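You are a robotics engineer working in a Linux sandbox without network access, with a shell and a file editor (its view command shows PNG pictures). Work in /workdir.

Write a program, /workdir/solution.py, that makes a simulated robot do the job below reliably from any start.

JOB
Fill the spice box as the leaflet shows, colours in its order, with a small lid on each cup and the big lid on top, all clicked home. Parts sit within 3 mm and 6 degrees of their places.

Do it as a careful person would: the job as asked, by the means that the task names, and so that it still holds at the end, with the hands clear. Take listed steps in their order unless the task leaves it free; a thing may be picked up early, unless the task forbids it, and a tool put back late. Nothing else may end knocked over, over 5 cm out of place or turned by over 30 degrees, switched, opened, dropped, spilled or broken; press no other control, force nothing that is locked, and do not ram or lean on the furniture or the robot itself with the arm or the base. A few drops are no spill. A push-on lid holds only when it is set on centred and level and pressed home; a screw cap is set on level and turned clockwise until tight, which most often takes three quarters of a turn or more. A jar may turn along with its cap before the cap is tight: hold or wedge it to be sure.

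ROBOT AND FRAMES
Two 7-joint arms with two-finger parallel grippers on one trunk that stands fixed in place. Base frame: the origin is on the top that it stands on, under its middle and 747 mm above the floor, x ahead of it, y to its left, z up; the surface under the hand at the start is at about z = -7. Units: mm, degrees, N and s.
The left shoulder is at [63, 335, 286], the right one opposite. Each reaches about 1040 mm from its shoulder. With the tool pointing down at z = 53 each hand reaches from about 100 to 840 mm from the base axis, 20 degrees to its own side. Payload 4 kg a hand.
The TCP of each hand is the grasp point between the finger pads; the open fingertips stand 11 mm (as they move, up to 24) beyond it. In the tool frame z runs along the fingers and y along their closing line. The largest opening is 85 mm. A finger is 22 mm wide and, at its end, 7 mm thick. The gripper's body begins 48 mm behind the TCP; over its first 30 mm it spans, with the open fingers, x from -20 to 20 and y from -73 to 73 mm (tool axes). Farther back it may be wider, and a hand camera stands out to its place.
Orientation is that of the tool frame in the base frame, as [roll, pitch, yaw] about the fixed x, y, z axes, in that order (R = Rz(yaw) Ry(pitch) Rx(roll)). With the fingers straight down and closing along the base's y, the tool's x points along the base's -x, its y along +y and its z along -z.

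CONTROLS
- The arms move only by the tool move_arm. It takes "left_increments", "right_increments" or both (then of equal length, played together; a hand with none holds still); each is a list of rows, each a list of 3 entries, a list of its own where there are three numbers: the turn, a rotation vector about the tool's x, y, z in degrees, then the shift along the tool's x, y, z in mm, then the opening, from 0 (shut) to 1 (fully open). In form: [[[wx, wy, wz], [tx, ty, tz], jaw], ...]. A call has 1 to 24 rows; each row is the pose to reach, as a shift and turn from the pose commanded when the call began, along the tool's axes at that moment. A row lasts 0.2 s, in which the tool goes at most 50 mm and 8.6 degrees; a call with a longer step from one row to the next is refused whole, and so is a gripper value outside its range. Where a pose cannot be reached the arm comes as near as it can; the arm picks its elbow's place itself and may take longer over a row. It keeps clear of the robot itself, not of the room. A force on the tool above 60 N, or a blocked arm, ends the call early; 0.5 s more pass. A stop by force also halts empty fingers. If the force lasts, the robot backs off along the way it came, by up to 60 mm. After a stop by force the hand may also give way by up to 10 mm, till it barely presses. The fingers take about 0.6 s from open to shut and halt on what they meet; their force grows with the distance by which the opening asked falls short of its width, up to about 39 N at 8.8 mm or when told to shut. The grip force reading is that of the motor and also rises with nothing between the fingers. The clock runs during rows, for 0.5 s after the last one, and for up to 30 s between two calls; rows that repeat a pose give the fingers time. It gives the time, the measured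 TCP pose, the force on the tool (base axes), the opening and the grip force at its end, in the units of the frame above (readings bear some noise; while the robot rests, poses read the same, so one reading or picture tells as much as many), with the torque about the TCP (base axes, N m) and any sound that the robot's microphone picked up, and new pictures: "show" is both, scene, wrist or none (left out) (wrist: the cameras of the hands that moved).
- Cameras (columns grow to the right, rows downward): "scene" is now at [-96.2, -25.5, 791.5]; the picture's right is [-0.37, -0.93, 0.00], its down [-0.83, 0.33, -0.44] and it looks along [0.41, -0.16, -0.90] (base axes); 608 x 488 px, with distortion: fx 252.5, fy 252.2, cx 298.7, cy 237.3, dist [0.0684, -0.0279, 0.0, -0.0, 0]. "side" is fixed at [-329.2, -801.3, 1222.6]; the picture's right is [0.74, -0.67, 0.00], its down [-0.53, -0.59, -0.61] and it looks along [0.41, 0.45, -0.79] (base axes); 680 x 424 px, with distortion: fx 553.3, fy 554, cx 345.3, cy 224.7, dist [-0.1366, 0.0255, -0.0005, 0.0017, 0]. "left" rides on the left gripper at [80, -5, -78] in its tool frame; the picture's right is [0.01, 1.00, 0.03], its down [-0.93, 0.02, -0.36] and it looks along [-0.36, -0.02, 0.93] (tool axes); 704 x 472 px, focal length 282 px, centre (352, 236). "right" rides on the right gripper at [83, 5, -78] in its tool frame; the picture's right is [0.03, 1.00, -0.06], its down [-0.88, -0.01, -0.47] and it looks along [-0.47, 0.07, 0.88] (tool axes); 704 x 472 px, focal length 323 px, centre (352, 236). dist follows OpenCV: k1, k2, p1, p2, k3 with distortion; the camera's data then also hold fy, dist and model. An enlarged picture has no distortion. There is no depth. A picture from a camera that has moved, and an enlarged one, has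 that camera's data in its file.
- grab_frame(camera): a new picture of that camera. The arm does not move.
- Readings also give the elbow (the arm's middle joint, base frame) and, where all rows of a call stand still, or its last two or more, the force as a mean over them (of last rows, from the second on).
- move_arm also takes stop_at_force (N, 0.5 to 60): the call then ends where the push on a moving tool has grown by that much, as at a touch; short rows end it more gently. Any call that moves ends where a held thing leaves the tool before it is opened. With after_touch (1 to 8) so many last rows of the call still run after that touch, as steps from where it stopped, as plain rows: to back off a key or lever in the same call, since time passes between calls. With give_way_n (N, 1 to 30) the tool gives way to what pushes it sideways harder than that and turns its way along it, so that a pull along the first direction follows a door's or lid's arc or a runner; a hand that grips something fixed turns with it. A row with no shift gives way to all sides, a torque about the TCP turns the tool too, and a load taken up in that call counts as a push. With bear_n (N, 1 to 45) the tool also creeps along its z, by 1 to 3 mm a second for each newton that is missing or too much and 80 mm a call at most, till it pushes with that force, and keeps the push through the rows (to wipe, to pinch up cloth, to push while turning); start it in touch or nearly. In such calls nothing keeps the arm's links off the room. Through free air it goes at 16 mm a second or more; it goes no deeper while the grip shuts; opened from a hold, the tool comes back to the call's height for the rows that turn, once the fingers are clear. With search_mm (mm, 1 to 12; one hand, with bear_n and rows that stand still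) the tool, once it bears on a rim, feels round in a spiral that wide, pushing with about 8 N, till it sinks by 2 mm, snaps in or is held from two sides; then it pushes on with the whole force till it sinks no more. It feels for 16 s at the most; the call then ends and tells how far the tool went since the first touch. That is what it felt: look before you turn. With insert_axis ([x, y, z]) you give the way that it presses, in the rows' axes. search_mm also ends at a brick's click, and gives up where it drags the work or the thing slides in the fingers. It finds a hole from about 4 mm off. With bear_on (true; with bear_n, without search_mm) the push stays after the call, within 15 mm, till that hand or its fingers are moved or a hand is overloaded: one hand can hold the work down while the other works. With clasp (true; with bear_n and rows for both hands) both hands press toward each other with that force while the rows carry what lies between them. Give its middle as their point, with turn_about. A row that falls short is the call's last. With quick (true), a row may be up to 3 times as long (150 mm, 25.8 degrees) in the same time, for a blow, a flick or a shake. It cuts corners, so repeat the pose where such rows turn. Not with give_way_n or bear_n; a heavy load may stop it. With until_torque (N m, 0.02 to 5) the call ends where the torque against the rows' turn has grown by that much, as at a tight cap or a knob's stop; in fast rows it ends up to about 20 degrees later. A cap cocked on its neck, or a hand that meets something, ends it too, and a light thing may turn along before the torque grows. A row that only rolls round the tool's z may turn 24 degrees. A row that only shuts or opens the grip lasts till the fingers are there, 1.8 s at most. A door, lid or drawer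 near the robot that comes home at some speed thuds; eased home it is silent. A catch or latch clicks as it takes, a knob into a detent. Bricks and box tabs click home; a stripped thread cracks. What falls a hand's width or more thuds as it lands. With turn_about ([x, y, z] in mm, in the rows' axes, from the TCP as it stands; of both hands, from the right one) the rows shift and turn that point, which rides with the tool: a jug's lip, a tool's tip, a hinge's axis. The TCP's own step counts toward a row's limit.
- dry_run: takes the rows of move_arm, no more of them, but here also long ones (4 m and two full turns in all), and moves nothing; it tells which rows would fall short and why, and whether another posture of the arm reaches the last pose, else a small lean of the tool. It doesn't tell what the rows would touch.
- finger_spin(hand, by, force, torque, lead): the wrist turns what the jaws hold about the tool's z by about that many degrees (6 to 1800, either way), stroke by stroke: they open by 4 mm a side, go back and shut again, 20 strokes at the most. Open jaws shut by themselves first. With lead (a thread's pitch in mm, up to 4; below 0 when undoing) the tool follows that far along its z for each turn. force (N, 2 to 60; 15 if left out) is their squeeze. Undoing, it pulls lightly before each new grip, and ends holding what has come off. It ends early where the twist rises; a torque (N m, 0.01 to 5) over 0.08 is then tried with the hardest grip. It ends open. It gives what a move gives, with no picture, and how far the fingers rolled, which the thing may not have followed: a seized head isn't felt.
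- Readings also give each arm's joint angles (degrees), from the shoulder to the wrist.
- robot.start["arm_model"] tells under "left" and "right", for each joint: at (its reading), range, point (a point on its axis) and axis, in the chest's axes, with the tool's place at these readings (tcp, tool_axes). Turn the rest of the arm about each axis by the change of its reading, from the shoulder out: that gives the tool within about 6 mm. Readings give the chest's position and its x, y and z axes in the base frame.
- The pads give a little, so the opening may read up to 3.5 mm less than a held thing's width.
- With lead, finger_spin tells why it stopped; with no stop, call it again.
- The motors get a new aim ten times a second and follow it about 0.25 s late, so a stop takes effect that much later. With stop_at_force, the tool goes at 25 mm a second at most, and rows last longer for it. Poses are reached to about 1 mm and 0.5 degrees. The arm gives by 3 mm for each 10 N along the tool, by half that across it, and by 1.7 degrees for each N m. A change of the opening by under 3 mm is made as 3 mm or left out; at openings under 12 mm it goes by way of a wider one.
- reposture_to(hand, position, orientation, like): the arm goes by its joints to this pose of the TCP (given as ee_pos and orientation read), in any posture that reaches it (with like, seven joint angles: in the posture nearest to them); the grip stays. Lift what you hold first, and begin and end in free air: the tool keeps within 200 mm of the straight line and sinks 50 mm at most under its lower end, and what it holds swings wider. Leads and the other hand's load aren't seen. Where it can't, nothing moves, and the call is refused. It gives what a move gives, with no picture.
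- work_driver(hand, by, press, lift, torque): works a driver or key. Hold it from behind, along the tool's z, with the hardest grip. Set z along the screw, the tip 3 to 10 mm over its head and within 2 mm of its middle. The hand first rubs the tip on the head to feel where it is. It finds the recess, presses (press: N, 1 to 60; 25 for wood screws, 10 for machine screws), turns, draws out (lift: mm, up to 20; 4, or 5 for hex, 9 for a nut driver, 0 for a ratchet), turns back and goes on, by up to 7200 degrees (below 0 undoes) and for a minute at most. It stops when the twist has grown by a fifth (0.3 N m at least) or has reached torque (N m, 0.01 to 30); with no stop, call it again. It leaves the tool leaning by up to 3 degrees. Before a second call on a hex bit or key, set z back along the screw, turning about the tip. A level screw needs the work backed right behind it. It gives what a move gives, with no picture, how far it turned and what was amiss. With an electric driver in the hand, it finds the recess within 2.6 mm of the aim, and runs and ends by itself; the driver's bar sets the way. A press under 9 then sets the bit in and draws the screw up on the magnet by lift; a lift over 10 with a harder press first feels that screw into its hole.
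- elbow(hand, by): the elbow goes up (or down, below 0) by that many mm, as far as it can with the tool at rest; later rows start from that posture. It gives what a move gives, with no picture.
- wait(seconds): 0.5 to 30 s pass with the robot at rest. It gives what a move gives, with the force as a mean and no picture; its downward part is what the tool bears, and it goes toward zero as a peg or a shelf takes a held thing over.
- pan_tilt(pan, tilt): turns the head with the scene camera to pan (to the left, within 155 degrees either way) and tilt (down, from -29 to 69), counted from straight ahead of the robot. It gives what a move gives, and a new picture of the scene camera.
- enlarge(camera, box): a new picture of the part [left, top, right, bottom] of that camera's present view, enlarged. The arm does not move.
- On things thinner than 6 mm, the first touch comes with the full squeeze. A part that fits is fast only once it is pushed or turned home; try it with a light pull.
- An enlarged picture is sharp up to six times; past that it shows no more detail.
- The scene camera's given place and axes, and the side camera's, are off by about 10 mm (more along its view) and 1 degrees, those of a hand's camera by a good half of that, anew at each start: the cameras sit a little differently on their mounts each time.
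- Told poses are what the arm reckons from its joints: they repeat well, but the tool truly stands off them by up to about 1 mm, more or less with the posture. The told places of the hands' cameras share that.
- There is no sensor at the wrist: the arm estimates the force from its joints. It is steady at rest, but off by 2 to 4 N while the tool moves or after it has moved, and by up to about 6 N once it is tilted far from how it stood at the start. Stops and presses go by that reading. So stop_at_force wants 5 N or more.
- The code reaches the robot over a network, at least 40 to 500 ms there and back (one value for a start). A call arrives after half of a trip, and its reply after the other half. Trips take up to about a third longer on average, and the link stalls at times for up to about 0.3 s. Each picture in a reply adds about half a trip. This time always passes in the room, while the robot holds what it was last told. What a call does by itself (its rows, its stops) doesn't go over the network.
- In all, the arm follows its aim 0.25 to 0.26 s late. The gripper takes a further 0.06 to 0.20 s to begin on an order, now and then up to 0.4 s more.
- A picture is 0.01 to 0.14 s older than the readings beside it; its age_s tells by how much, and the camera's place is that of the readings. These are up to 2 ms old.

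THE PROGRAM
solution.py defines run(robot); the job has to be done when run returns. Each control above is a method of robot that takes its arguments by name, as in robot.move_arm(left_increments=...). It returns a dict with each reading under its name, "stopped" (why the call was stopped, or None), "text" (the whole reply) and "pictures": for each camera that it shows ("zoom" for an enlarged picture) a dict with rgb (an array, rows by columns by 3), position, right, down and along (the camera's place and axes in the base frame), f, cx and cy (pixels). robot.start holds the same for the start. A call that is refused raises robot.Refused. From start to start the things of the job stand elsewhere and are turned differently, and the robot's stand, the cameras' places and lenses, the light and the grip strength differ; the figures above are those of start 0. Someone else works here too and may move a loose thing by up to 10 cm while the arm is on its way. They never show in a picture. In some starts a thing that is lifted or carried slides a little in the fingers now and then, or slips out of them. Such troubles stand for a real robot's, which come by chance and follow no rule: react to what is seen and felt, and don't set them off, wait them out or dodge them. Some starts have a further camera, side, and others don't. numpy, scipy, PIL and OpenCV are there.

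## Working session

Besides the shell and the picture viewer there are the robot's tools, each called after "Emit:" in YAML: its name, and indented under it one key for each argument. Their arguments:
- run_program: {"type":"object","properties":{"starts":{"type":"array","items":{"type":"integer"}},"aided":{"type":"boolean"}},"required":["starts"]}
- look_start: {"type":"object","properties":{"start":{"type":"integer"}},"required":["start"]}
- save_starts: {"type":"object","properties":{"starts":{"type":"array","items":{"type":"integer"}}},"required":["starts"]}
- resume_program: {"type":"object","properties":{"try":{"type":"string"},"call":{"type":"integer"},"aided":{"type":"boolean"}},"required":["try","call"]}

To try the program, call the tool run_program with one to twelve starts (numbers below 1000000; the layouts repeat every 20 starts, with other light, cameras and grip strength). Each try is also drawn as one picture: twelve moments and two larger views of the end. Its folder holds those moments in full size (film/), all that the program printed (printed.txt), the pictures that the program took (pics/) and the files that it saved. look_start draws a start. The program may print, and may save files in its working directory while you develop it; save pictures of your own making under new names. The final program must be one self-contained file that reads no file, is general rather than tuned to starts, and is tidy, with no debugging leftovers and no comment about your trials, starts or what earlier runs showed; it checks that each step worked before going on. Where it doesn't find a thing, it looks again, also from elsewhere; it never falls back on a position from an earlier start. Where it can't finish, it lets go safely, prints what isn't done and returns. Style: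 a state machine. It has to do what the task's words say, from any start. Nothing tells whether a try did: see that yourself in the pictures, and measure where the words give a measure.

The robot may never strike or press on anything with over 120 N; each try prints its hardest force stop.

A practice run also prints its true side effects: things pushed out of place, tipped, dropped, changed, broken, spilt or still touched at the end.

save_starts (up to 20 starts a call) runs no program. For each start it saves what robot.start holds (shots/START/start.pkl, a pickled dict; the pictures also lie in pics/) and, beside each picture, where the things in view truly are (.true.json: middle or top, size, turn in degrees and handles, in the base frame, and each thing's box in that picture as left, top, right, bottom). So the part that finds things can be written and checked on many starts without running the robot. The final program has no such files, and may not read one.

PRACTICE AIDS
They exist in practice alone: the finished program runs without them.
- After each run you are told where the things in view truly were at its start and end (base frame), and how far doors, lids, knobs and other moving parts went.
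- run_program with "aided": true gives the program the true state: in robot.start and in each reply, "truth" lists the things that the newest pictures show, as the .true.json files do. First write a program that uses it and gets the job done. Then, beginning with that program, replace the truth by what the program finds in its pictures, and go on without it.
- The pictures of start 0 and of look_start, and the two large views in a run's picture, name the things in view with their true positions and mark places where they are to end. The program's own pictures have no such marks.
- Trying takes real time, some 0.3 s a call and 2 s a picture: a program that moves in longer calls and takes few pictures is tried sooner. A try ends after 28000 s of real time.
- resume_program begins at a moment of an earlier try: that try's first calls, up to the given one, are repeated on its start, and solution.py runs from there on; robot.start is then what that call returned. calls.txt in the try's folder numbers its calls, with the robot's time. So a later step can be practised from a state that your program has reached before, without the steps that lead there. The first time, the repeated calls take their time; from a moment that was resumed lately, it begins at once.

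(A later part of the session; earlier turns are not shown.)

View /workdir/pics/m.png

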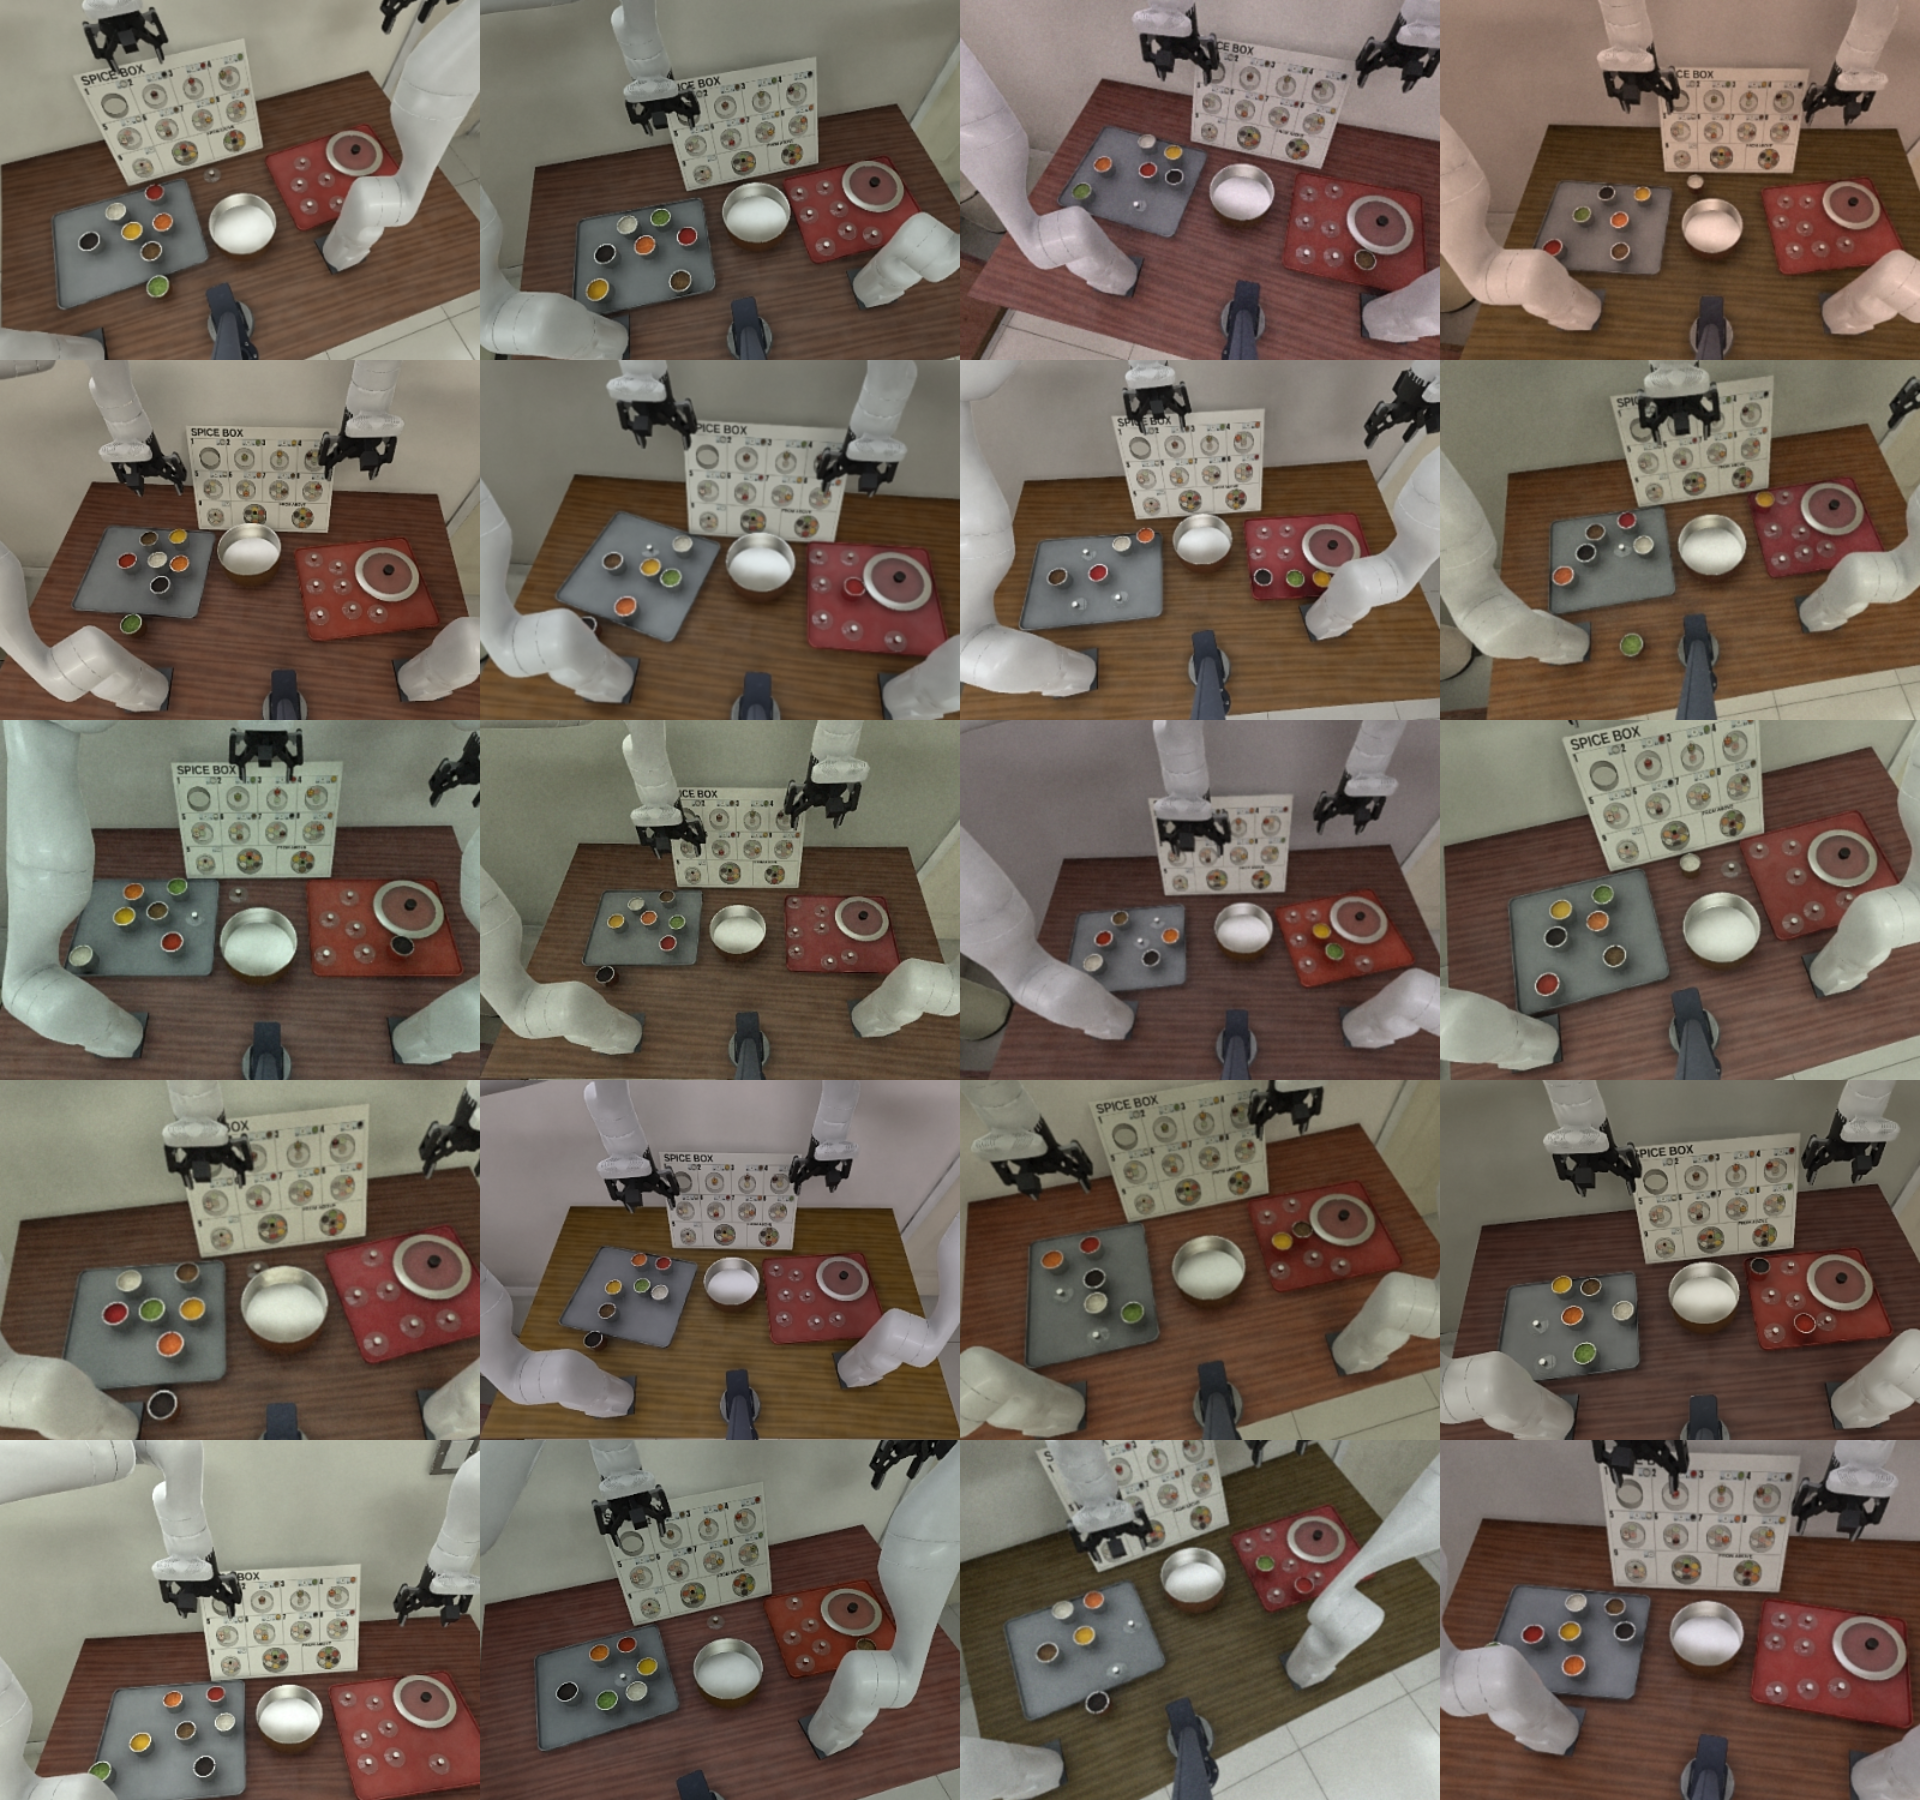

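```bash
cd /workdir; cat > solution.py <<'E'
import numpy as np
def run(robot):
    for cam,box in [('scene',[135,85,305,215]),('left',[130,110,330,240]),('left',[320,110,540,240]),('left',[0,220,300,340]),('left',[280,220,580,360]),('scene',[240,210,330,290]),('left',[260,40,360,120]),('left',[410,0,600,110]),('right',[280,0,570,160])]:
        r=robot.enlarge(camera=cam,box=box)
        p=r['pictures']['zoom']
        print(cam,box,{k:(v if k!='rgb' else v.shape) for k,v in p.items()}, r['text'][:300])
    print(robot.start.get('truth'))
E
```

```text
(no output)
```

Emit:
run_program:
  starts: [0]
  aided: true

```text
start 0: the program ran to its end; ended at 1 s after 9 calls; force stops 0; side effects: none; picture: runs/002_start0/film.png
truly, at the start (base frame, mm): round spice box middle [214.0, -113.0, 26.0], turned 100.0 degrees; mustard cup middle [324.0, 261.0, 16.0], turned 170.0 degrees; chilli cup middle [403.0, 76.0, 16.0], turned 169.0 degrees; fennel cup middle [147.0, 132.0, 13.0], turned 126.0 degrees; split gram cup middle [383.0, 184.0, 16.0], turned 46.0 degrees; cumin cup middle [239.0, 125.0, 16.0], turned 36.0 degrees; turmeric cup middle [311.0, 157.0, 16.0], turned 103.0 degrees; lentil cup middle [306.0, 78.0, 16.0], turned -102.0 degrees; small clear lid middle [213.0, -314.0, 8.0], turned 95.0 degrees; small clear lid middle [287.0, -319.0, 8.0], turned -92.0 degrees; small clear lid middle [420.0, -92.0, 5.0], turned 89.0 degrees; small clear lid middle [188.0, -395.0, 8.0], turned -49.0 degrees; small clear lid middle [273.0, -402.0, 8.0], turned 65.0 degrees; small clear lid middle [353.0, -361.0, 8.0], turned -150.0 degrees; small clear lid middle [193.0, -458.0, 8.0], turned -17.0 degrees; big window lid middle [326.0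, -527.0, 13.0], turned 109.0 degrees
truly, at the end (base frame, mm): round spice box middle [214.0, -113.0, 26.0], turned 100.0 degrees; mustard cup middle [324.0, 261.0, 16.0], turned 170.0 degrees; chilli cup middle [403.0, 76.0, 16.0], turned 169.0 degrees; fennel cup middle [147.0, 132.0, 13.0], turned 126.0 degrees; split gram cup middle [383.0, 184.0, 16.0], turned 46.0 degrees; cumin cup middle [239.0, 125.0, 16.0], turned 36.0 degrees; turmeric cup middle [311.0, 157.0, 16.0], turned 103.0 degrees; lentil cup middle [306.0, 78.0, 16.0], turned -102.0 degrees; small clear lid middle [213.0, -314.0, 8.0], turned 95.0 degrees; small clear lid middle [287.0, -319.0, 8.0], turned -92.0 degrees; small clear lid middle [420.0, -92.0, 5.0], turned 89.0 degrees; small clear lid middle [188.0, -395.0, 8.0], turned -49.0 degrees; small clear lid middle [273.0, -402.0, 8.0], turned 65.0 degrees; small clear lid middle [353.0, -361.0, 8.0], turned -150.0 degrees; small clear lid middle [193.0, -458.0, 8.0], turned -17.0 degrees; big window lid middle [326.0, -527.0, 13.0], turned 109.0 degrees
 'right': array([-0.0261,  0.9975,  0.0644]), 'down': array([ 0.8814, -0.0074,  0.4724]), 'along': array([ 0.4718,  0.0691, -0.879 ]), 'f': 783.8, 'cx': 174.8, 'cy': 572.9, 'age_s': 0.091, 'rgb': (472, 704, 3)} 2.43 times; it has an f, cx and cy of its own
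[{'name': 'round spice box', 'centre': [214.0, -113.0, 26.0], 'size': [172.0, 172.0, 67.0], 'yaw': 100.0, 'tilt': 0, 'foot_top_z': [-7.0, 60.0]}, {'name': 'mustard cup', 'centre': [324.0, 261.0, 16.0], 'size': [52.0, 52.0, 40.0], 'yaw': 170.0, 'tilt': 0, 'foot_top_z': [-4.0, 36.0]}, {'name': 'chilli cup', 'centre': [403.0, 76.0, 16.0], 'size': [52.0, 52.0, 40.0], 'yaw': 169.0, 'tilt': 0, 'foot_top_z': [-4.0, 36.0]}, {'name': 'fennel cup', 'centre': [147.0, 132.0, 13.0], 'size': [52.0, 52.0, 40.0], 'yaw': 126.0, 'tilt': 0, 'foot_top_z': [-7.0, 32.0]}, {'name': 'split gram cup', 'centre': [383.0, 184.0, 16.0], 'size': [52.0, 52.0, 40.0], 'yaw': 46.0, 'tilt': 0, 'foot_top_z': [-4.0, 36.0]}, {'name': 'cumin cup', 'centre': [239.0, 125.0, 16.0], 'size': [52.0, 52.0, 40.0], 'yaw': 36.0, 'tilt': 0, 'foot_top_z': [-4.0, 36.0]}, {'name': 'turmeric cup', 'centre': [311.0, 157.0, 16.0], 'size': [52.0, 52.0, 40.0], 'yaw': 103.0, 'tilt': 0, 'foot_top_z': [-4.0, 36.0]}, {'name': 'lentil cup', 'centre': [306.0, 78.0, 16.0], 'size': [52.0, 52.0, 40.0], 'yaw': -102.0, 'tilt': 0, 'foot_top_z': [-4.0, 36.0]}, {'name': 'small clear lid', 'centre': [213.0, -314.0, 8.0], 'size': [52.0, 52.0, 24.0], 'yaw': 95.0, 'tilt': 0, 'foot_top_z': [-4.0, 20.0]}, {'name': 'small clear lid', 'centre': [287.0, -319.0, 8.0], 'size': [52.0, 52.0, 24.0], 'yaw': -92.0, 'tilt': 0, 'foot_top_z': [-4.0, 20.0]}, {'name': 'small clear lid', 'centre': [420.0, -92.0, 5.0], 'size': [52.0, 52.0, 24.0], 'yaw': 89.0, 'tilt': 0, 'foot_top_z': [-7.0, 17.0]}, {'name': 'small clear lid', 'centre': [188.0, -395.0, 8.0], 'size': [52.0, 52.0, 24.0], 'yaw': -49.0, 'tilt': 0, 'foot_top_z': [-4.0, 20.0]}, {'name': 'small clear lid', 'centre': [273.0, -402.0, 8.0], 'size': [52.0, 52.0, 24.0], 'yaw': 65.0, 'tilt': 0, 'foot_top_z': [-4.0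, 20.0]}, {'name': 'small clear lid', 'centre': [353.0, -361.0, 8.0], 'size': [52.0, 52.0, 24.0], 'yaw': -150.0, 'tilt': 0, 'foot_top_z': [-4.0, 20.0]}, {'name': 'small clear lid', 'centre': [193.0, -458.0, 8.0], 'size': [52.0, 52.0, 24.0], 'yaw': -17.0, 'tilt': 0, 'foot_top_z': [-4.0, 20.0]}, {'name': 'big window lid', 'centre': [326.0, -527.0, 13.0], 'size': [172.0, 172.0, 33.0], 'yaw': 109.0, 'tilt': 0, 'foot_top_z': [-4.0, 29.0]}]
```

```bash
cd /workdir; ls -R runs/002_start0 | head -40; cut -c1-330 runs/002_start0/printed.txt | head -9; cat runs/002_start0/calls.txt; python3 -c "
import cv2,numpy as np,glob
fs=sorted(glob.glob('runs/002_start0/pics/*zoom*.png'))
print(fs)
ims=[cv2.resize(cv2.imread(f),(704,472)) for f in fs]
ims=[ims[0]]+[i[::-1,::-1] for i in ims[1:5]]+ims[5:]
cv2.imwrite('pics/m.png',np.vstack([np.hstack(ims[r*3:r*3+3]) for r in range(3)]))
"
```

```text
runs/002_start0:
calls.txt
film
film.png
pics
printed.txt
solution.py

runs/002_start0/film:
00_0s.png
01_0s.png
02_0s.png
03_0s.png
04_0s.png
05_0s.png
06_1s.png
07_1s.png
08_1s.png
09_1s.png
10_1s.png
11_1s.png

runs/002_start0/pics:
000_left.json
000_left.png
000_right.json
000_right.png
000_scene.json
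000_scene.png
000_side.json
000_side.png
001_zoom.json
001_zoom.png
002_zoom.json
002_zoom.png
003_zoom.json
003_zoom.png
004_zoom.json
004_zoom.png
005_zoom.json
scene [135, 85, 305, 215] {'position': array([-96.2, -25.5, 791.5]), 'right': array([-0.3713, -0.9285,  0.    ]), 'down': array([-0.8334,  0.3332, -0.441 ]), 'along': array([ 0.4094, -0.1637, -0.8975]), 'f': 923.4, 'cx': 584.7, 'cy': 556.2, 'age_s': 0.093, 'rgb': (486, 608, 3)} 3.66 times; it has an f, cx and cy of its own
left [130, 110, 330, 240] {'position': array([463.9, -19.2, 390.5]), 'right': array([-0.0152,  0.9994, -0.031 ]), 'down': array([0.9317, 0.0254, 0.3624]), 'along': array([ 0.363 , -0.0234, -0.9315]), 'f': 994.2, 'cx': 781.4, 'cy': 450.7, 'age_s': 0.076, 'rgb': (472, 704, 3)} 3.52 times; it has an f, cx and cy of its own
left [320, 110, 540, 240] {'position': array([464. , -19.2, 390.5]), 'right': array([-0.0154,  0.9994, -0.031 ]), 'down': array([0.9317, 0.0255, 0.3624]), 'along': array([ 0.363 , -0.0233, -0.9315]), 'f': 903.8, 'cx': 102.4, 'cy': 431.2, 'age_s': 0.076, 'rgb': (472, 704, 3)} 3.20 times; it has an f, cx and cy of its own
left [0, 220, 300, 340] {'position': array([464. , -19.1, 390.5]), 'right': array([-0.0156,  0.9994, -0.031 ]), 'down': array([0.9317, 0.0257, 0.3625]), 'along': array([ 0.3631, -0.0233, -0.9315]), 'f': 662.8, 'cx': 826.0, 'cy': 132.7, 'age_s': 0.086, 'rgb': (472, 704, 3)} 2.35 times; it has an f, cx and cy of its own
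left [280, 220, 580, 360] {'position': array([464. , -19.1, 390.5]), 'right': array([-0.0157,  0.9994, -0.031 ]), 'down': array([0.9316, 0.0258, 0.3625]), 'along': array([ 0.3631, -0.0232, -0.9315]), 'f': 662.8, 'cx': 169.0, 'cy': 109.3, 'age_s': 0.086, 'rgb': (472, 704, 3)} 2.35 times; it has an f, cx and cy of its own
scene [240, 210, 330, 290] {'position': array([-96.2, -25.5, 791.5]), 'right': array([-0.3713, -0.9285,  0.    ]), 'down': array([-0.8334,  0.3332, -0.441 ]), 'along': array([ 0.4094, -0.1637, -0.8975]), 'f': 1537.5, 'cx': 386.6, 'cy': 165.9, 'age_s': 0.09, 'rgb': (486, 608, 3)} 6.09 times; it has an f, cx and cy of its own
left [260, 40, 360, 120] {'position': array([464. , -19.1, 390.5]), 'right': array([-0.0158,  0.9994, -0.0311]), 'down': array([0.9316, 0.0259, 0.3625]), 'along': array([ 0.3631, -0.0233, -0.9315]), 'f': 1666.4, 'cx': 599.8, 'cy': 1156.4, 'age_s': 0.096, 'rgb': (472, 704, 3)} 5.90 times; it has an f, cx and cy of its own
left [410, 0, 600, 110] {'position': array([464. , -19.1, 390.5]), 'right': array([-0.0158,  0.9994, -0.0311]), 'down': array([0.9316, 0.0259, 0.3625]), 'along': array([ 0.3631, -0.0233, -0.9315]), 'f': 1046.5, 'cx': -214.9, 'cy': 874.4, 'age_s': 0.096, 'rgb': (472, 704, 3)} 3.71 times; it has an f, cx and cy of its own
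right [280, 0, 570, 160] {'position': array([ 317.3, -577.1,  425.9]), 'right': array([-0.0261,  0.9975,  0.0644]), 'down': array([ 0.8814, -0.0074,  0.4724]), 'along': array([ 0.4718,  0.0691, -0.879 ]), 'f': 783.8, 'cx': 174.8, 'cy': 572.9, 'age_s': 0.091, 'rgb': (472, 704, 3)} 2.43 times; it has an f, cx and cy of its own
1 0.1 s enlarge
2 0.2 s enlarge
3 0.3 s enlarge
4 0.4 s enlarge
5 0.5 s enlarge
6 0.6 s enlarge
7 0.7 s enlarge
8 0.8 s enlarge
9 0.9 s enlarge
['runs/002_start0/pics/001_zoom.png', 'runs/002_start0/pics/002_zoom.png', 'runs/002_start0/pics/003_zoom.png', 'runs/002_start0/pics/004_zoom.png', 'runs/002_start0/pics/005_zoom.png', 'runs/002_start0/pics/006_zoom.png', 'runs/002_start0/pics/007_zoom.png', 'runs/002_start0/pics/008_zoom.png', 'runs/002_start0/pics/009_zoom.png']
```

View /workdir/pics/m.png

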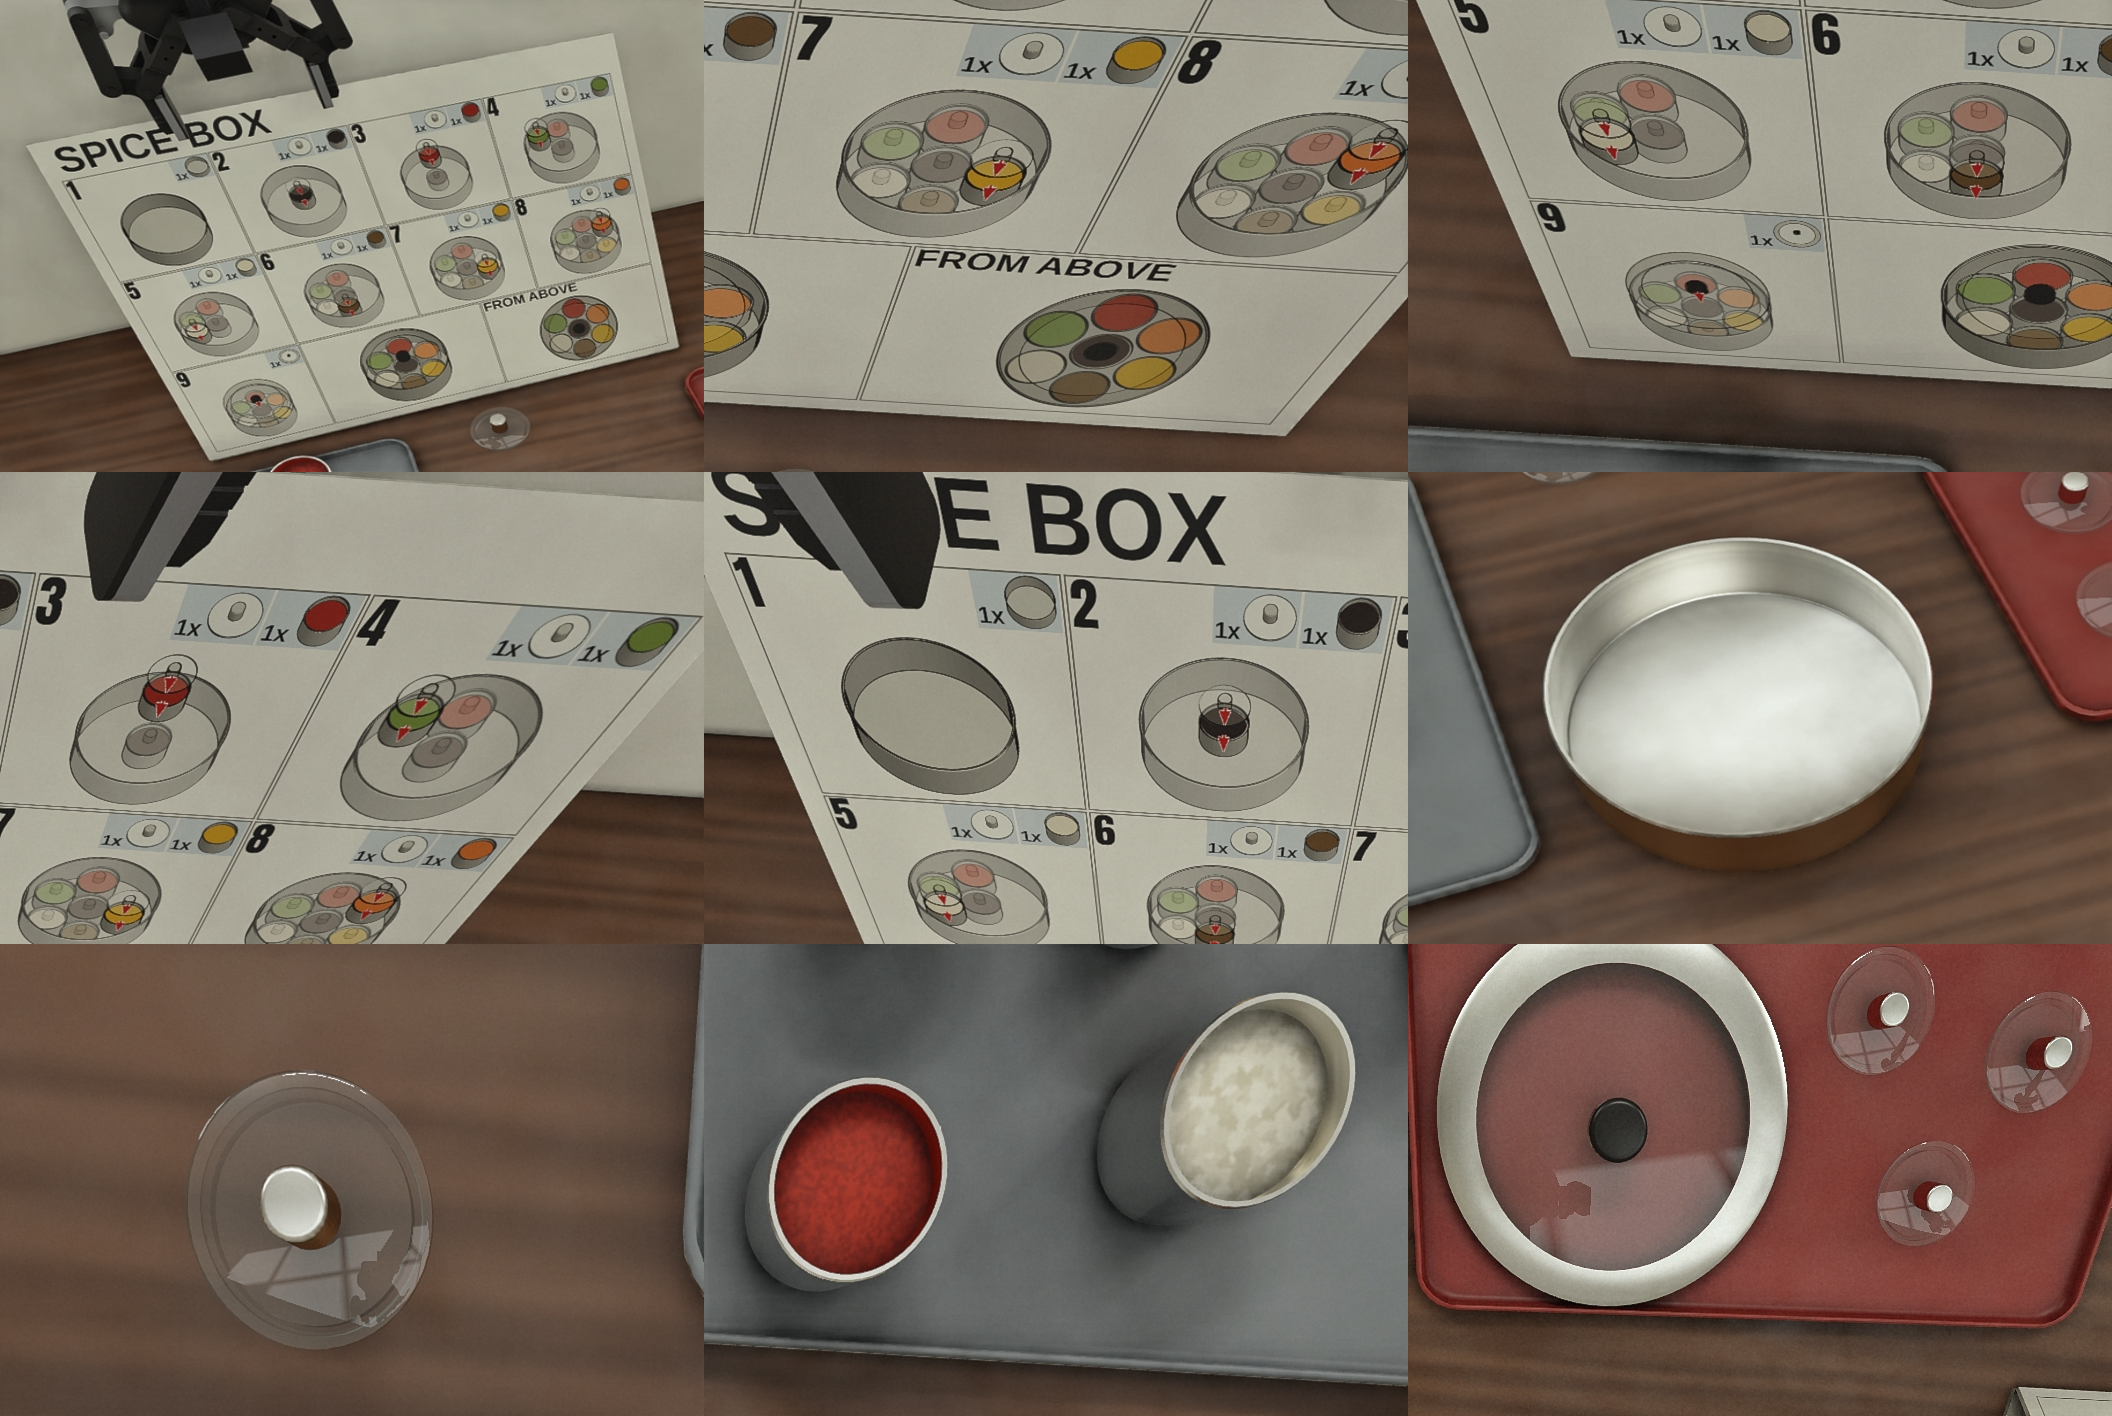

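```bash
cd /workdir; mkdir -p dev; cat > dev/lib0.py <<'E'
import numpy as np, pickle
from scipy.spatial.transform import Rotation as Rot
def down(yaw,lean=0.0):
    return Rot.from_euler('z',yaw,degrees=True).as_matrix()@np.diag([1.,-1,-1])@Rot.from_euler('y',lean,degrees=True).as_matrix()
class A:
    def __init__(s,robot,h):
        s.r=robot;s.h=h;s.last=robot.start;s.jaw=1.0
    @property
    def p(s): return np.array(s.last[s.h+'_ee_pos'],float)
    @property
    def R(s): return Rot.from_euler('xyz',s.last[s.h+'_orientation'],degrees=True).as_matrix()
    def log(s,tag):
        l=s.last;h=s.h
        extra=[x for x in l['text'].split('\n') if not x.startswith(('left_','right_','time_s','chest','head'))]
        print(tag,l['time_s'],l[h+'_ee_pos'],l[h+'_orientation'],'F',l[h+'_contact_force'],'M',l[h+'_moment'],'w',l[h+'_grip_width'],l[h+'_gripper_force'],'J',l[h+'_joint angles'],l['stopped'],extra)
    def rows(s,rows,**k):
        s.last=s.r.move_arm(**{s.h+'_increments':rows},**k); return s.last
    def go(s,p,R=None,jaw=None,step=40,hold=0,tag='go',**k):
        if jaw is not None: s.jaw=jaw
        R=s.R if R is None else R
        while True:
            t=s.R.T@(np.array(p,float)-s.p); w=Rot.from_matrix(s.R.T@R).as_rotvec(degrees=True)
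            n=int(max(1,np.ceil(np.linalg.norm(t)/step),np.ceil(np.linalg.norm(w)/8)))
            rows=[[list(w*i/n),list(t*i/n),s.jaw] for i in range(1,n+1)]
            rows+=[rows[-1]]*hold
            if len(rows)<=24: break
            s.rows(rows[:20])
        s.rows(rows,**k); s.log(tag); return s.last
    def grip(s,jaw,**k):
        s.jaw=jaw; s.rows([[[0,0,0],[0,0,0],jaw]],**k); s.log('grip')
def tr(r,names):
    for t in r.get('truth',[]):
        if any(n in t['name'] for n in names): print('    T',t['name'],t['centre'],t['foot_top_z'],t['tilt'],t['yaw'])
E
cat dev/lib0.py > solution.py; cat >> solution.py <<'E'
def run(robot):
    a=A(robot,'left')
    R=down(180)
    a.go([420,-92,250],R,jaw=0.4)
    a.go([420,-92,90],R,show='wrist')
    a.go([420,-92,28],R,step=15,show='wrist')
    a.grip(0,show='both')
    robot.enlarge(camera='scene',box=[207,160,307,240])
    a.go([420,-92,110],R,show='wrist')
    tr(a.last,['lid'])
    a.go([403,76,110],R,show='wrist')
    a.go([403,76,78],R,step=15)
    a.go([403,76,78],R,step=15,show='wrist')
    tr(a.last,['lid','chilli'])
    for z in range(74,54,-1):
        a.rows([[[0,0,0],[0,0,1.0],0]]*2); a.log('press')
        if abs(a.last['left_contact_force'][2])>30: break
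    r=robot.grab_frame(camera='left'); tr(r,['lid','chilli'])
    a.go([403,76,75],R,step=5,hold=3,show='wrist')
    tr(a.last,['lid','chilli'])
    a.go([403,76,150],R,step=15,hold=3,show='wrist')
    a.go([214,-113,150],down(185),step=25,hold=3,show='wrist')
    tr(a.last,['lid','chilli','box'])
    a.go([214,-113,72],step=15,show='wrist')
    for z in range(14):
        a.rows([[[0,0,0],[0,0,1.0],0]]*2); a.log('set')
        if abs(a.last['left_contact_force'][2])>20: break
    a.grip(0.3,show='wrist')
    a.go([214,-113,150],step=15,show='both')
    tr(a.last,['lid','chilli','box'])
    print(a.last.keys())
E
```

```text
(no output)
```

Emit:
run_program:
  starts: [0]
  aided: true

```text
start 0: the program ran to its end; ended at 56 s after 50 calls; force stops 0; side effects: none; picture: runs/003_start0/film.png
truly, at the start (base frame, mm): round spice box middle [214.0, -113.0, 26.0], turned 100.0 degrees; mustard cup middle [324.0, 261.0, 16.0], turned 170.0 degrees; chilli cup middle [403.0, 76.0, 16.0], turned 169.0 degrees; fennel cup middle [147.0, 132.0, 13.0], turned 126.0 degrees; split gram cup middle [383.0, 184.0, 16.0], turned 46.0 degrees; cumin cup middle [239.0, 125.0, 16.0], turned 36.0 degrees; turmeric cup middle [311.0, 157.0, 16.0], turned 103.0 degrees; lentil cup middle [306.0, 78.0, 16.0], turned -102.0 degrees; small clear lid middle [213.0, -314.0, 8.0], turned 95.0 degrees; small clear lid middle [287.0, -319.0, 8.0], turned -92.0 degrees; small clear lid middle [420.0, -92.0, 5.0], turned 89.0 degrees; small clear lid middle [188.0, -395.0, 8.0], turned -49.0 degrees; small clear lid middle [273.0, -402.0, 8.0], turned 65.0 degrees; small clear lid middle [353.0, -361.0, 8.0], turned -150.0 degrees; small clear lid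 middle [193.0, -458.0, 8.0], turned -17.0 degrees; big window lid middle [326.0, -527.0, 13.0], turned 109.0 degrees
truly, at the end (base frame, mm): round spice box middle [214.0, -113.0, 26.0], turned 100.0 degrees; mustard cup middle [324.0, 261.0, 16.0], turned 170.0 degrees; chilli cup middle [215.0, -115.0, 17.0], turned 173.0 degrees; fennel cup middle [147.0, 132.0, 13.0], turned 126.0 degrees; split gram cup middle [384.0, 184.0, 16.0], turned 46.0 degrees; cumin cup middle [239.0, 125.0, 16.0], turned 36.0 degrees; turmeric cup middle [312.0, 157.0, 16.0], turned 103.0 degrees; lentil cup middle [306.0, 78.0, 16.0], turned -102.0 degrees; small clear lid middle [213.0, -314.0, 8.0], turned 95.0 degrees; small clear lid middle [287.0, -319.0, 8.0], turned -92.0 degrees; small clear lid middle [215.0, -115.0, 43.0], turned 93.0 degrees; small clear lid middle [188.0, -395.0, 8.0], turned -49.0 degrees; small clear lid middle [273.0, -402.0, 8.0], turned 65.0 degrees; small clear lid middle [353.0, -361.0, 8.0], turned -150.0 degrees; small clear lid middle [193.0, -458.0, 8.0], turned -17.0 degrees; big window lid middle [326.0, -527.0, 13.0], turned 109.0 degrees
nts allow a turn about the tool's z of: [120.0, -240.0]"]
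set 49.8 [214.5, -114.3, 66.8] [-179.8, 0.3, -175.4] F [0.3, -0.4, 10.6] M [0.24, 0.09, 0.08] w 13.7 38.4 J [65.7, 39.2, -7.9, 100.2, 8.0, 40.9, 97.6] None ["left joints allow a turn about the tool's z of: [120.0, -240.0]"]
set 50.8 [214.5, -114.4, 66.8] [-179.8, 0.3, -175.4] F [0.1, 0.0, 12.6] M [0.25, 0.09, 0.08] w 13.7 39.0 J [65.7, 39.2, -7.9, 100.2, 8.0, 40.8, 97.6] None ["left joints allow a turn about the tool's z of: [120.0, -240.0]"]
set 51.8 [214.5, -114.6, 66.7] [-179.8, 0.3, -175.4] F [0.0, 0.6, 14.6] M [0.26, 0.1, 0.08] w 13.7 38.6 J [65.7, 39.2, -7.9, 100.2, 8.0, 40.8, 97.5] None ["left joints allow a turn about the tool's z of: [120.0, -240.0]"]
set 52.7 [214.3, -114.8, 66.4] [-179.7, 0.3, -175.4] F [-0.2, 1.2, 16.5] M [0.26, 0.11, 0.08] w 13.7 38.9 J [65.7, 39.2, -7.9, 100.2, 8.0, 40.8, 97.5] None ["left joints allow a turn about the tool's z of: [120.0, -240.0]"]
grip 54.1 [214.2, -114.5, 66.4] [-179.8, 0.3, -175.4] F [0.9, -1.2, -1.6] M [0.09, 0.13, 0.07] w 25.2 0.0 J [65.6, 39.2, -8.0, 100.2, 8.1, 40.8, 97.5] None ["left joints allow a turn about the tool's z of: [120.0, -250.0]"]
go 55.9 [214.2, -111.7, 141.2] [-179.7, 0.3, -175.4] F [-0.1, 0.5, -0.1] M [-0.1, -0.01, 0.1] w 25.2 0.0 J [63.9, 31.9, -10.3, 96.6, 7.2, 51.7, 98.3] None ["left joints allow a turn about the tool's z of: [120.0, -290.0]"]
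    T round spice box [214.0, -113.0, 26.0] [-7.0, 60.0] 0 100.0
    T chilli cup [215.0, -115.0, 17.0] [-3.0, 36.0] 0 173.0
    T small clear lid [213.0, -314.0, 8.0] [-4.0, 20.0] 0 95.0
    T small clear lid [287.0, -319.0, 8.0] [-4.0, 20.0] 0 -92.0
    T small clear lid [215.0, -115.0, 43.0] [31.0, 55.0] 0 93.0
    T small clear lid [188.0, -395.0, 8.0] [-4.0, 20.0] 0 -49.0
    T small clear lid [273.0, -402.0, 8.0] [-4.0, 20.0] 0 65.0
    T small clear lid [353.0, -361.0, 8.0] [-4.0, 20.0] 0 -150.0
    T small clear lid [193.0, -458.0, 8.0] [-4.0, 20.0] 0 -17.0
    T big window lid [326.0, -527.0, 13.0] [-4.0, 29.0] 0 109.0
dict_keys(['stopped', 'text', 'time_s', 'left_ee_pos', 'left_orientation', 'left_contact_force', 'left_moment', 'left_grip_width', 'left_gripper_force', 'left_joint angles', 'left_elbow', 'right_ee_pos', 'right_orientation', 'right_contact_force', 'right_moment', 'right_grip_width', 'right_gripper_force', 'right_joint angles', 'right_elbow', "left joints allow a turn about the tool's z of", 'chest position', 'chest axes', 'head pan, tilt', 'truth', 'pictures'])
```

```bash
cd /workdir; grep -v "T small clear lid.* 8.0\]\|big window" runs/003_start0/printed.txt | sed 's/"left joints allow[^"]*"//; s/ J \[[^]]*\]//' | cut -c1-200
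```

```text
go 1.4 [420.1, -91.6, 249.7] [179.8, 0.1, -179.9] F [0.5, 1.4, -0.5] M [-0.2, 0.04, 0.14] w 34.4 0.1 None []
go 2.8 [419.4, -93.1, 90.2] [179.9, 0.0, 180.0] F [0.3, -0.1, -0.8] M [0.16, 0.02, 0.13] w 34.4 0.0 None []
go 4.5 [420.4, -91.6, 27.1] [-179.7, -0.2, -179.9] F [0.3, 0.8, 0.0] M [-0.06, -0.06, 0.16] w 34.4 0.0 None []
grip 5.7 [420.0, -92.4, 28.2] [-179.5, -0.2, -179.9] F [-0.3, -0.3, 0.0] M [0.01, 0.0, 0.06] w 13.7 40.1 None []
go 7.2 [419.8, -92.2, 110.0] [179.9, 0.0, -179.9] F [1.6, -0.8, -1.3] M [0.2, 0.21, -0.04] w 13.7 38.8 None []
    T small clear lid [420.0, -93.0, 86.0] [74.0, 99.0] 1 89.0
go 8.8 [403.8, 76.2, 110.1] [179.9, 0.2, 179.6] F [-0.6, -0.8, -2.2] M [0.1, -0.05, 0.11] w 13.7 38.3 None []
go 10.0 [403.5, 75.5, 77.5] [-179.9, -0.1, -179.9] F [0.9, -0.6, -1.0] M [0.0, 0.17, 0.15] w 13.7 38.8 None []
go 10.7 [402.3, 75.9, 78.7] [-179.8, -0.1, -179.9] F [0.9, -0.7, -0.8] M [0.04, 0.2, 0.13] w 13.7 38.3 None []
    T chilli cup [403.0, 76.0, 16.0] [-4.0, 36.0] 0 169.0
    T small clear lid [403.0, 75.0, 55.0] [43.0, 67.0] 1 89.0
press 11.7 [402.8, 76.9, 77.4] [-179.9, -0.1, -179.9] F [0.8, -0.7, -1.2] M [0.07, 0.1, 0.16] w 13.7 39.4 None []
press 12.7 [402.8, 76.9, 76.4] [-179.9, -0.1, -179.9] F [1.2, -0.4, -1.2] M [0.03, 0.12, 0.16] w 13.7 38.7 None []
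press 13.7 [403.0, 76.8, 75.2] [-179.9, -0.1, -179.9] F [1.3, -0.1, -1.2] M [0.09, 0.17, 0.16] w 13.7 38.8 None []
press 14.6 [402.7, 76.9, 74.0] [-179.9, -0.1, -179.9] F [1.9, -0.2, -1.1] M [0.07, 0.22, 0.28] w 13.7 38.7 None []
press 15.6 [402.7, 76.6, 73.2] [-179.9, -0.1, -179.9] F [1.9, -0.5, -1.1] M [0.17, 0.24, 0.21] w 13.7 38.8 None []
press 16.5 [402.8, 76.8, 72.0] [-179.9, -0.1, -179.9] F [1.9, -1.1, -1.0] M [0.15, 0.28, 0.18] w 13.7 38.6 None []
press 17.5 [402.8, 76.8, 72.1] [-179.8, -0.1, -179.9] F [2.0, -1.2, -1.0] M [0.16, 0.3, 0.19] w 13.7 39.4 None []
press 18.4 [403.1, 76.6, 70.7] [-179.8, -0.1, -179.9] F [2.0, -1.3, -0.9] M [0.25, 0.21, 0.21] w 13.7 39.1 None []
press 19.4 [402.8, 76.8, 69.6] [-179.8, -0.1, -179.9] F [1.7, -1.3, -0.6] M [0.31, 0.26, 0.16] w 13.7 38.1 None []
press 20.4 [402.9, 76.8, 68.2] [-179.9, -0.1, -179.9] F [1.4, -1.1, -1.1] M [0.25, 0.21, 0.16] w 13.7 38.4 None []
press 21.3 [403.1, 76.6, 67.7] [-179.8, -0.1, -179.9] F [1.2, -1.4, 0.2] M [0.2, 0.23, 0.09] w 13.7 38.6 None []
press 22.3 [403.1, 76.4, 67.7] [179.8, 0.1, -179.9] F [0.7, -1.3, 2.0] M [0.11, 0.28, 0.12] w 13.7 39.1 None []
press 23.2 [403.0, 75.9, 67.7] [179.9, 0.1, -179.9] F [0.4, -1.1, 3.8] M [0.11, 0.3, 0.11] w 13.7 38.6 None []
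press 24.2 [402.9, 75.8, 67.6] [179.9, 0.2, -179.9] F [0.9, -1.0, 5.6] M [0.1, 0.29, 0.12] w 13.7 38.8 None []
press 25.2 [403.6, 75.6, 67.6] [179.9, 0.1, -179.9] F [-0.1, -0.5, 8.1] M [0.13, 0.29, 0.12] w 13.7 38.7 None []
press 26.1 [403.7, 75.6, 67.5] [179.9, 0.2, -179.9] F [0.0, -0.2, 10.0] M [0.14, 0.3, 0.12] w 13.7 38.6 None []
press 27.1 [403.8, 75.7, 67.5] [-180.0, 0.2, -179.9] F [-0.8, -0.8, 12.0] M [0.13, 0.32, 0.11] w 13.7 39.0 None []
press 28.1 [404.0, 75.4, 67.4] [179.9, 0.3, -179.9] F [-0.6, 0.4, 14.2] M [0.14, 0.32, 0.1] w 13.7 38.3 None []
press 29.0 [404.1, 75.5, 67.3] [-180.0, 0.4, -179.9] F [-0.5, -0.6, 15.6] M [0.12, 0.33, 0.09] w 13.7 38.5 None []
press 30.0 [403.8, 75.3, 66.3] [179.9, 0.4, -179.9] F [-0.2, 0.5, 16.2] M [0.2, 0.38, 0.14] w 13.7 38.5 None [, 'heard: snap']
    T chilli cup [405.0, 75.0, 16.0] [-4.0, 36.0] 0 168.0
    T small clear lid [405.0, 75.0, 43.0] [31.0, 55.0] 0 89.0
go 31.6 [401.8, 77.4, 66.6] [179.8, -0.1, -179.9] F [0.9, -1.3, -1.8] M [0.29, 0.1, 0.14] w 13.7 38.7 None []
    T chilli cup [402.0, 77.0, 16.0] [-4.0, 36.0] 0 168.0
    T small clear lid [403.0, 77.0, 43.0] [31.0, 55.0] 0 89.0
go 34.0 [403.9, 76.2, 150.2] [-179.8, -0.4, -179.9] F [0.4, 0.1, -1.8] M [0.02, -0.02, 0.01] w 13.7 38.4 None []
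go 37.5 [212.7, -112.1, 150.3] [-179.9, 0.2, -175.4] F [1.1, 1.1, -0.5] M [-0.03, 0.17, 0.18] w 13.7 38.5 None []
    T round spice box [214.0, -113.0, 26.0] [-7.0, 60.0] 0 100.0
    T chilli cup [213.0, -112.0, 100.0] [80.0, 120.0] 0 173.0
    T small clear lid [213.0, -112.0, 127.0] [115.0, 139.0] 0 93.0
go 39.2 [213.7, -113.0, 71.4] [-179.9, 0.2, -175.4] F [0.8, -1.0, -1.9] M [0.25, 0.1, 0.17] w 13.7 39.2 None []
set 40.2 [213.7, -112.8, 70.6] [-179.9, 0.2, -175.4] F [1.1, -1.5, -2.3] M [0.22, 0.17, 0.15] w 13.7 38.8 None []
set 41.2 [213.7, -113.0, 69.2] [-179.9, 0.2, -175.4] F [1.0, -1.2, -2.2] M [0.08, 0.08, 0.12] w 13.7 38.8 None []
set 42.2 [213.7, -113.1, 69.4] [-179.9, 0.2, -175.4] F [1.0, -1.3, -2.1] M [0.08, 0.07, 0.12] w 13.7 38.5 None []
set 43.1 [213.8, -113.2, 67.5] [-179.9, 0.2, -175.4] F [0.9, -1.5, -2.2] M [0.16, 0.09, 0.15] w 13.7 38.7 None []
set 44.1 [213.8, -113.4, 66.7] [-179.9, 0.2, -175.4] F [0.7, -1.9, -0.6] M [0.23, 0.05, 0.13] w 13.7 39.2 None []
set 45.0 [213.8, -113.4, 66.7] [180.0, 0.2, -175.4] F [0.6, -1.5, 1.4] M [0.25, 0.05, 0.13] w 13.7 38.6 None []
set 46.0 [213.9, -113.6, 66.7] [180.0, 0.3, -175.4] F [0.4, -0.9, 3.4] M [0.28, 0.06, 0.14] w 13.7 39.0 None []
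set 47.0 [214.0, -113.5, 66.7] [-179.9, 0.2, -175.4] F [-0.1, -1.6, 4.9] M [0.28, 0.07, 0.15] w 13.7 38.9 None []
set 47.9 [214.4, -114.1, 66.8] [-179.9, 0.3, -175.4] F [0.1, -0.2, 7.2] M [0.25, 0.08, 0.09] w 13.7 38.9 None []
set 48.9 [214.5, -114.2, 66.8] [-179.9, 0.2, -175.4] F [-0.5, -0.3, 9.1] M [0.27, 0.12, 0.09] w 13.7 38.8 None []
set 49.8 [214.5, -114.3, 66.8] [-179.8, 0.3, -175.4] F [0.3, -0.4, 10.6] M [0.24, 0.09, 0.08] w 13.7 38.4 None []
set 50.8 [214.5, -114.4, 66.8] [-179.8, 0.3, -175.4] F [0.1, 0.0, 12.6] M [0.25, 0.09, 0.08] w 13.7 39.0 None []
set 51.8 [214.5, -114.6, 66.7] [-179.8, 0.3, -175.4] F [0.0, 0.6, 14.6] M [0.26, 0.1, 0.08] w 13.7 38.6 None []
set 52.7 [214.3, -114.8, 66.4] [-179.7, 0.3, -175.4] F [-0.2, 1.2, 16.5] M [0.26, 0.11, 0.08] w 13.7 38.9 None []
grip 54.1 [214.2, -114.5, 66.4] [-179.8, 0.3, -175.4] F [0.9, -1.2, -1.6] M [0.09, 0.13, 0.07] w 25.2 0.0 None []
go 55.9 [214.2, -111.7, 141.2] [-179.7, 0.3, -175.4] F [-0.1, 0.5, -0.1] M [-0.1, -0.01, 0.1] w 25.2 0.0 None []
    T round spice box [214.0, -113.0, 26.0] [-7.0, 60.0] 0 100.0
    T chilli cup [215.0, -115.0, 17.0] [-3.0, 36.0] 0 173.0
    T small clear lid [215.0, -115.0, 43.0] [31.0, 55.0] 0 93.0
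dict_keys(['stopped', 'text', 'time_s', 'left_ee_pos', 'left_orientation', 'left_contact_force', 'left_moment', 'left_grip_width', 'left_gripper_force', 'left_joint angles', 'left_elbow', 'right_ee_po
```

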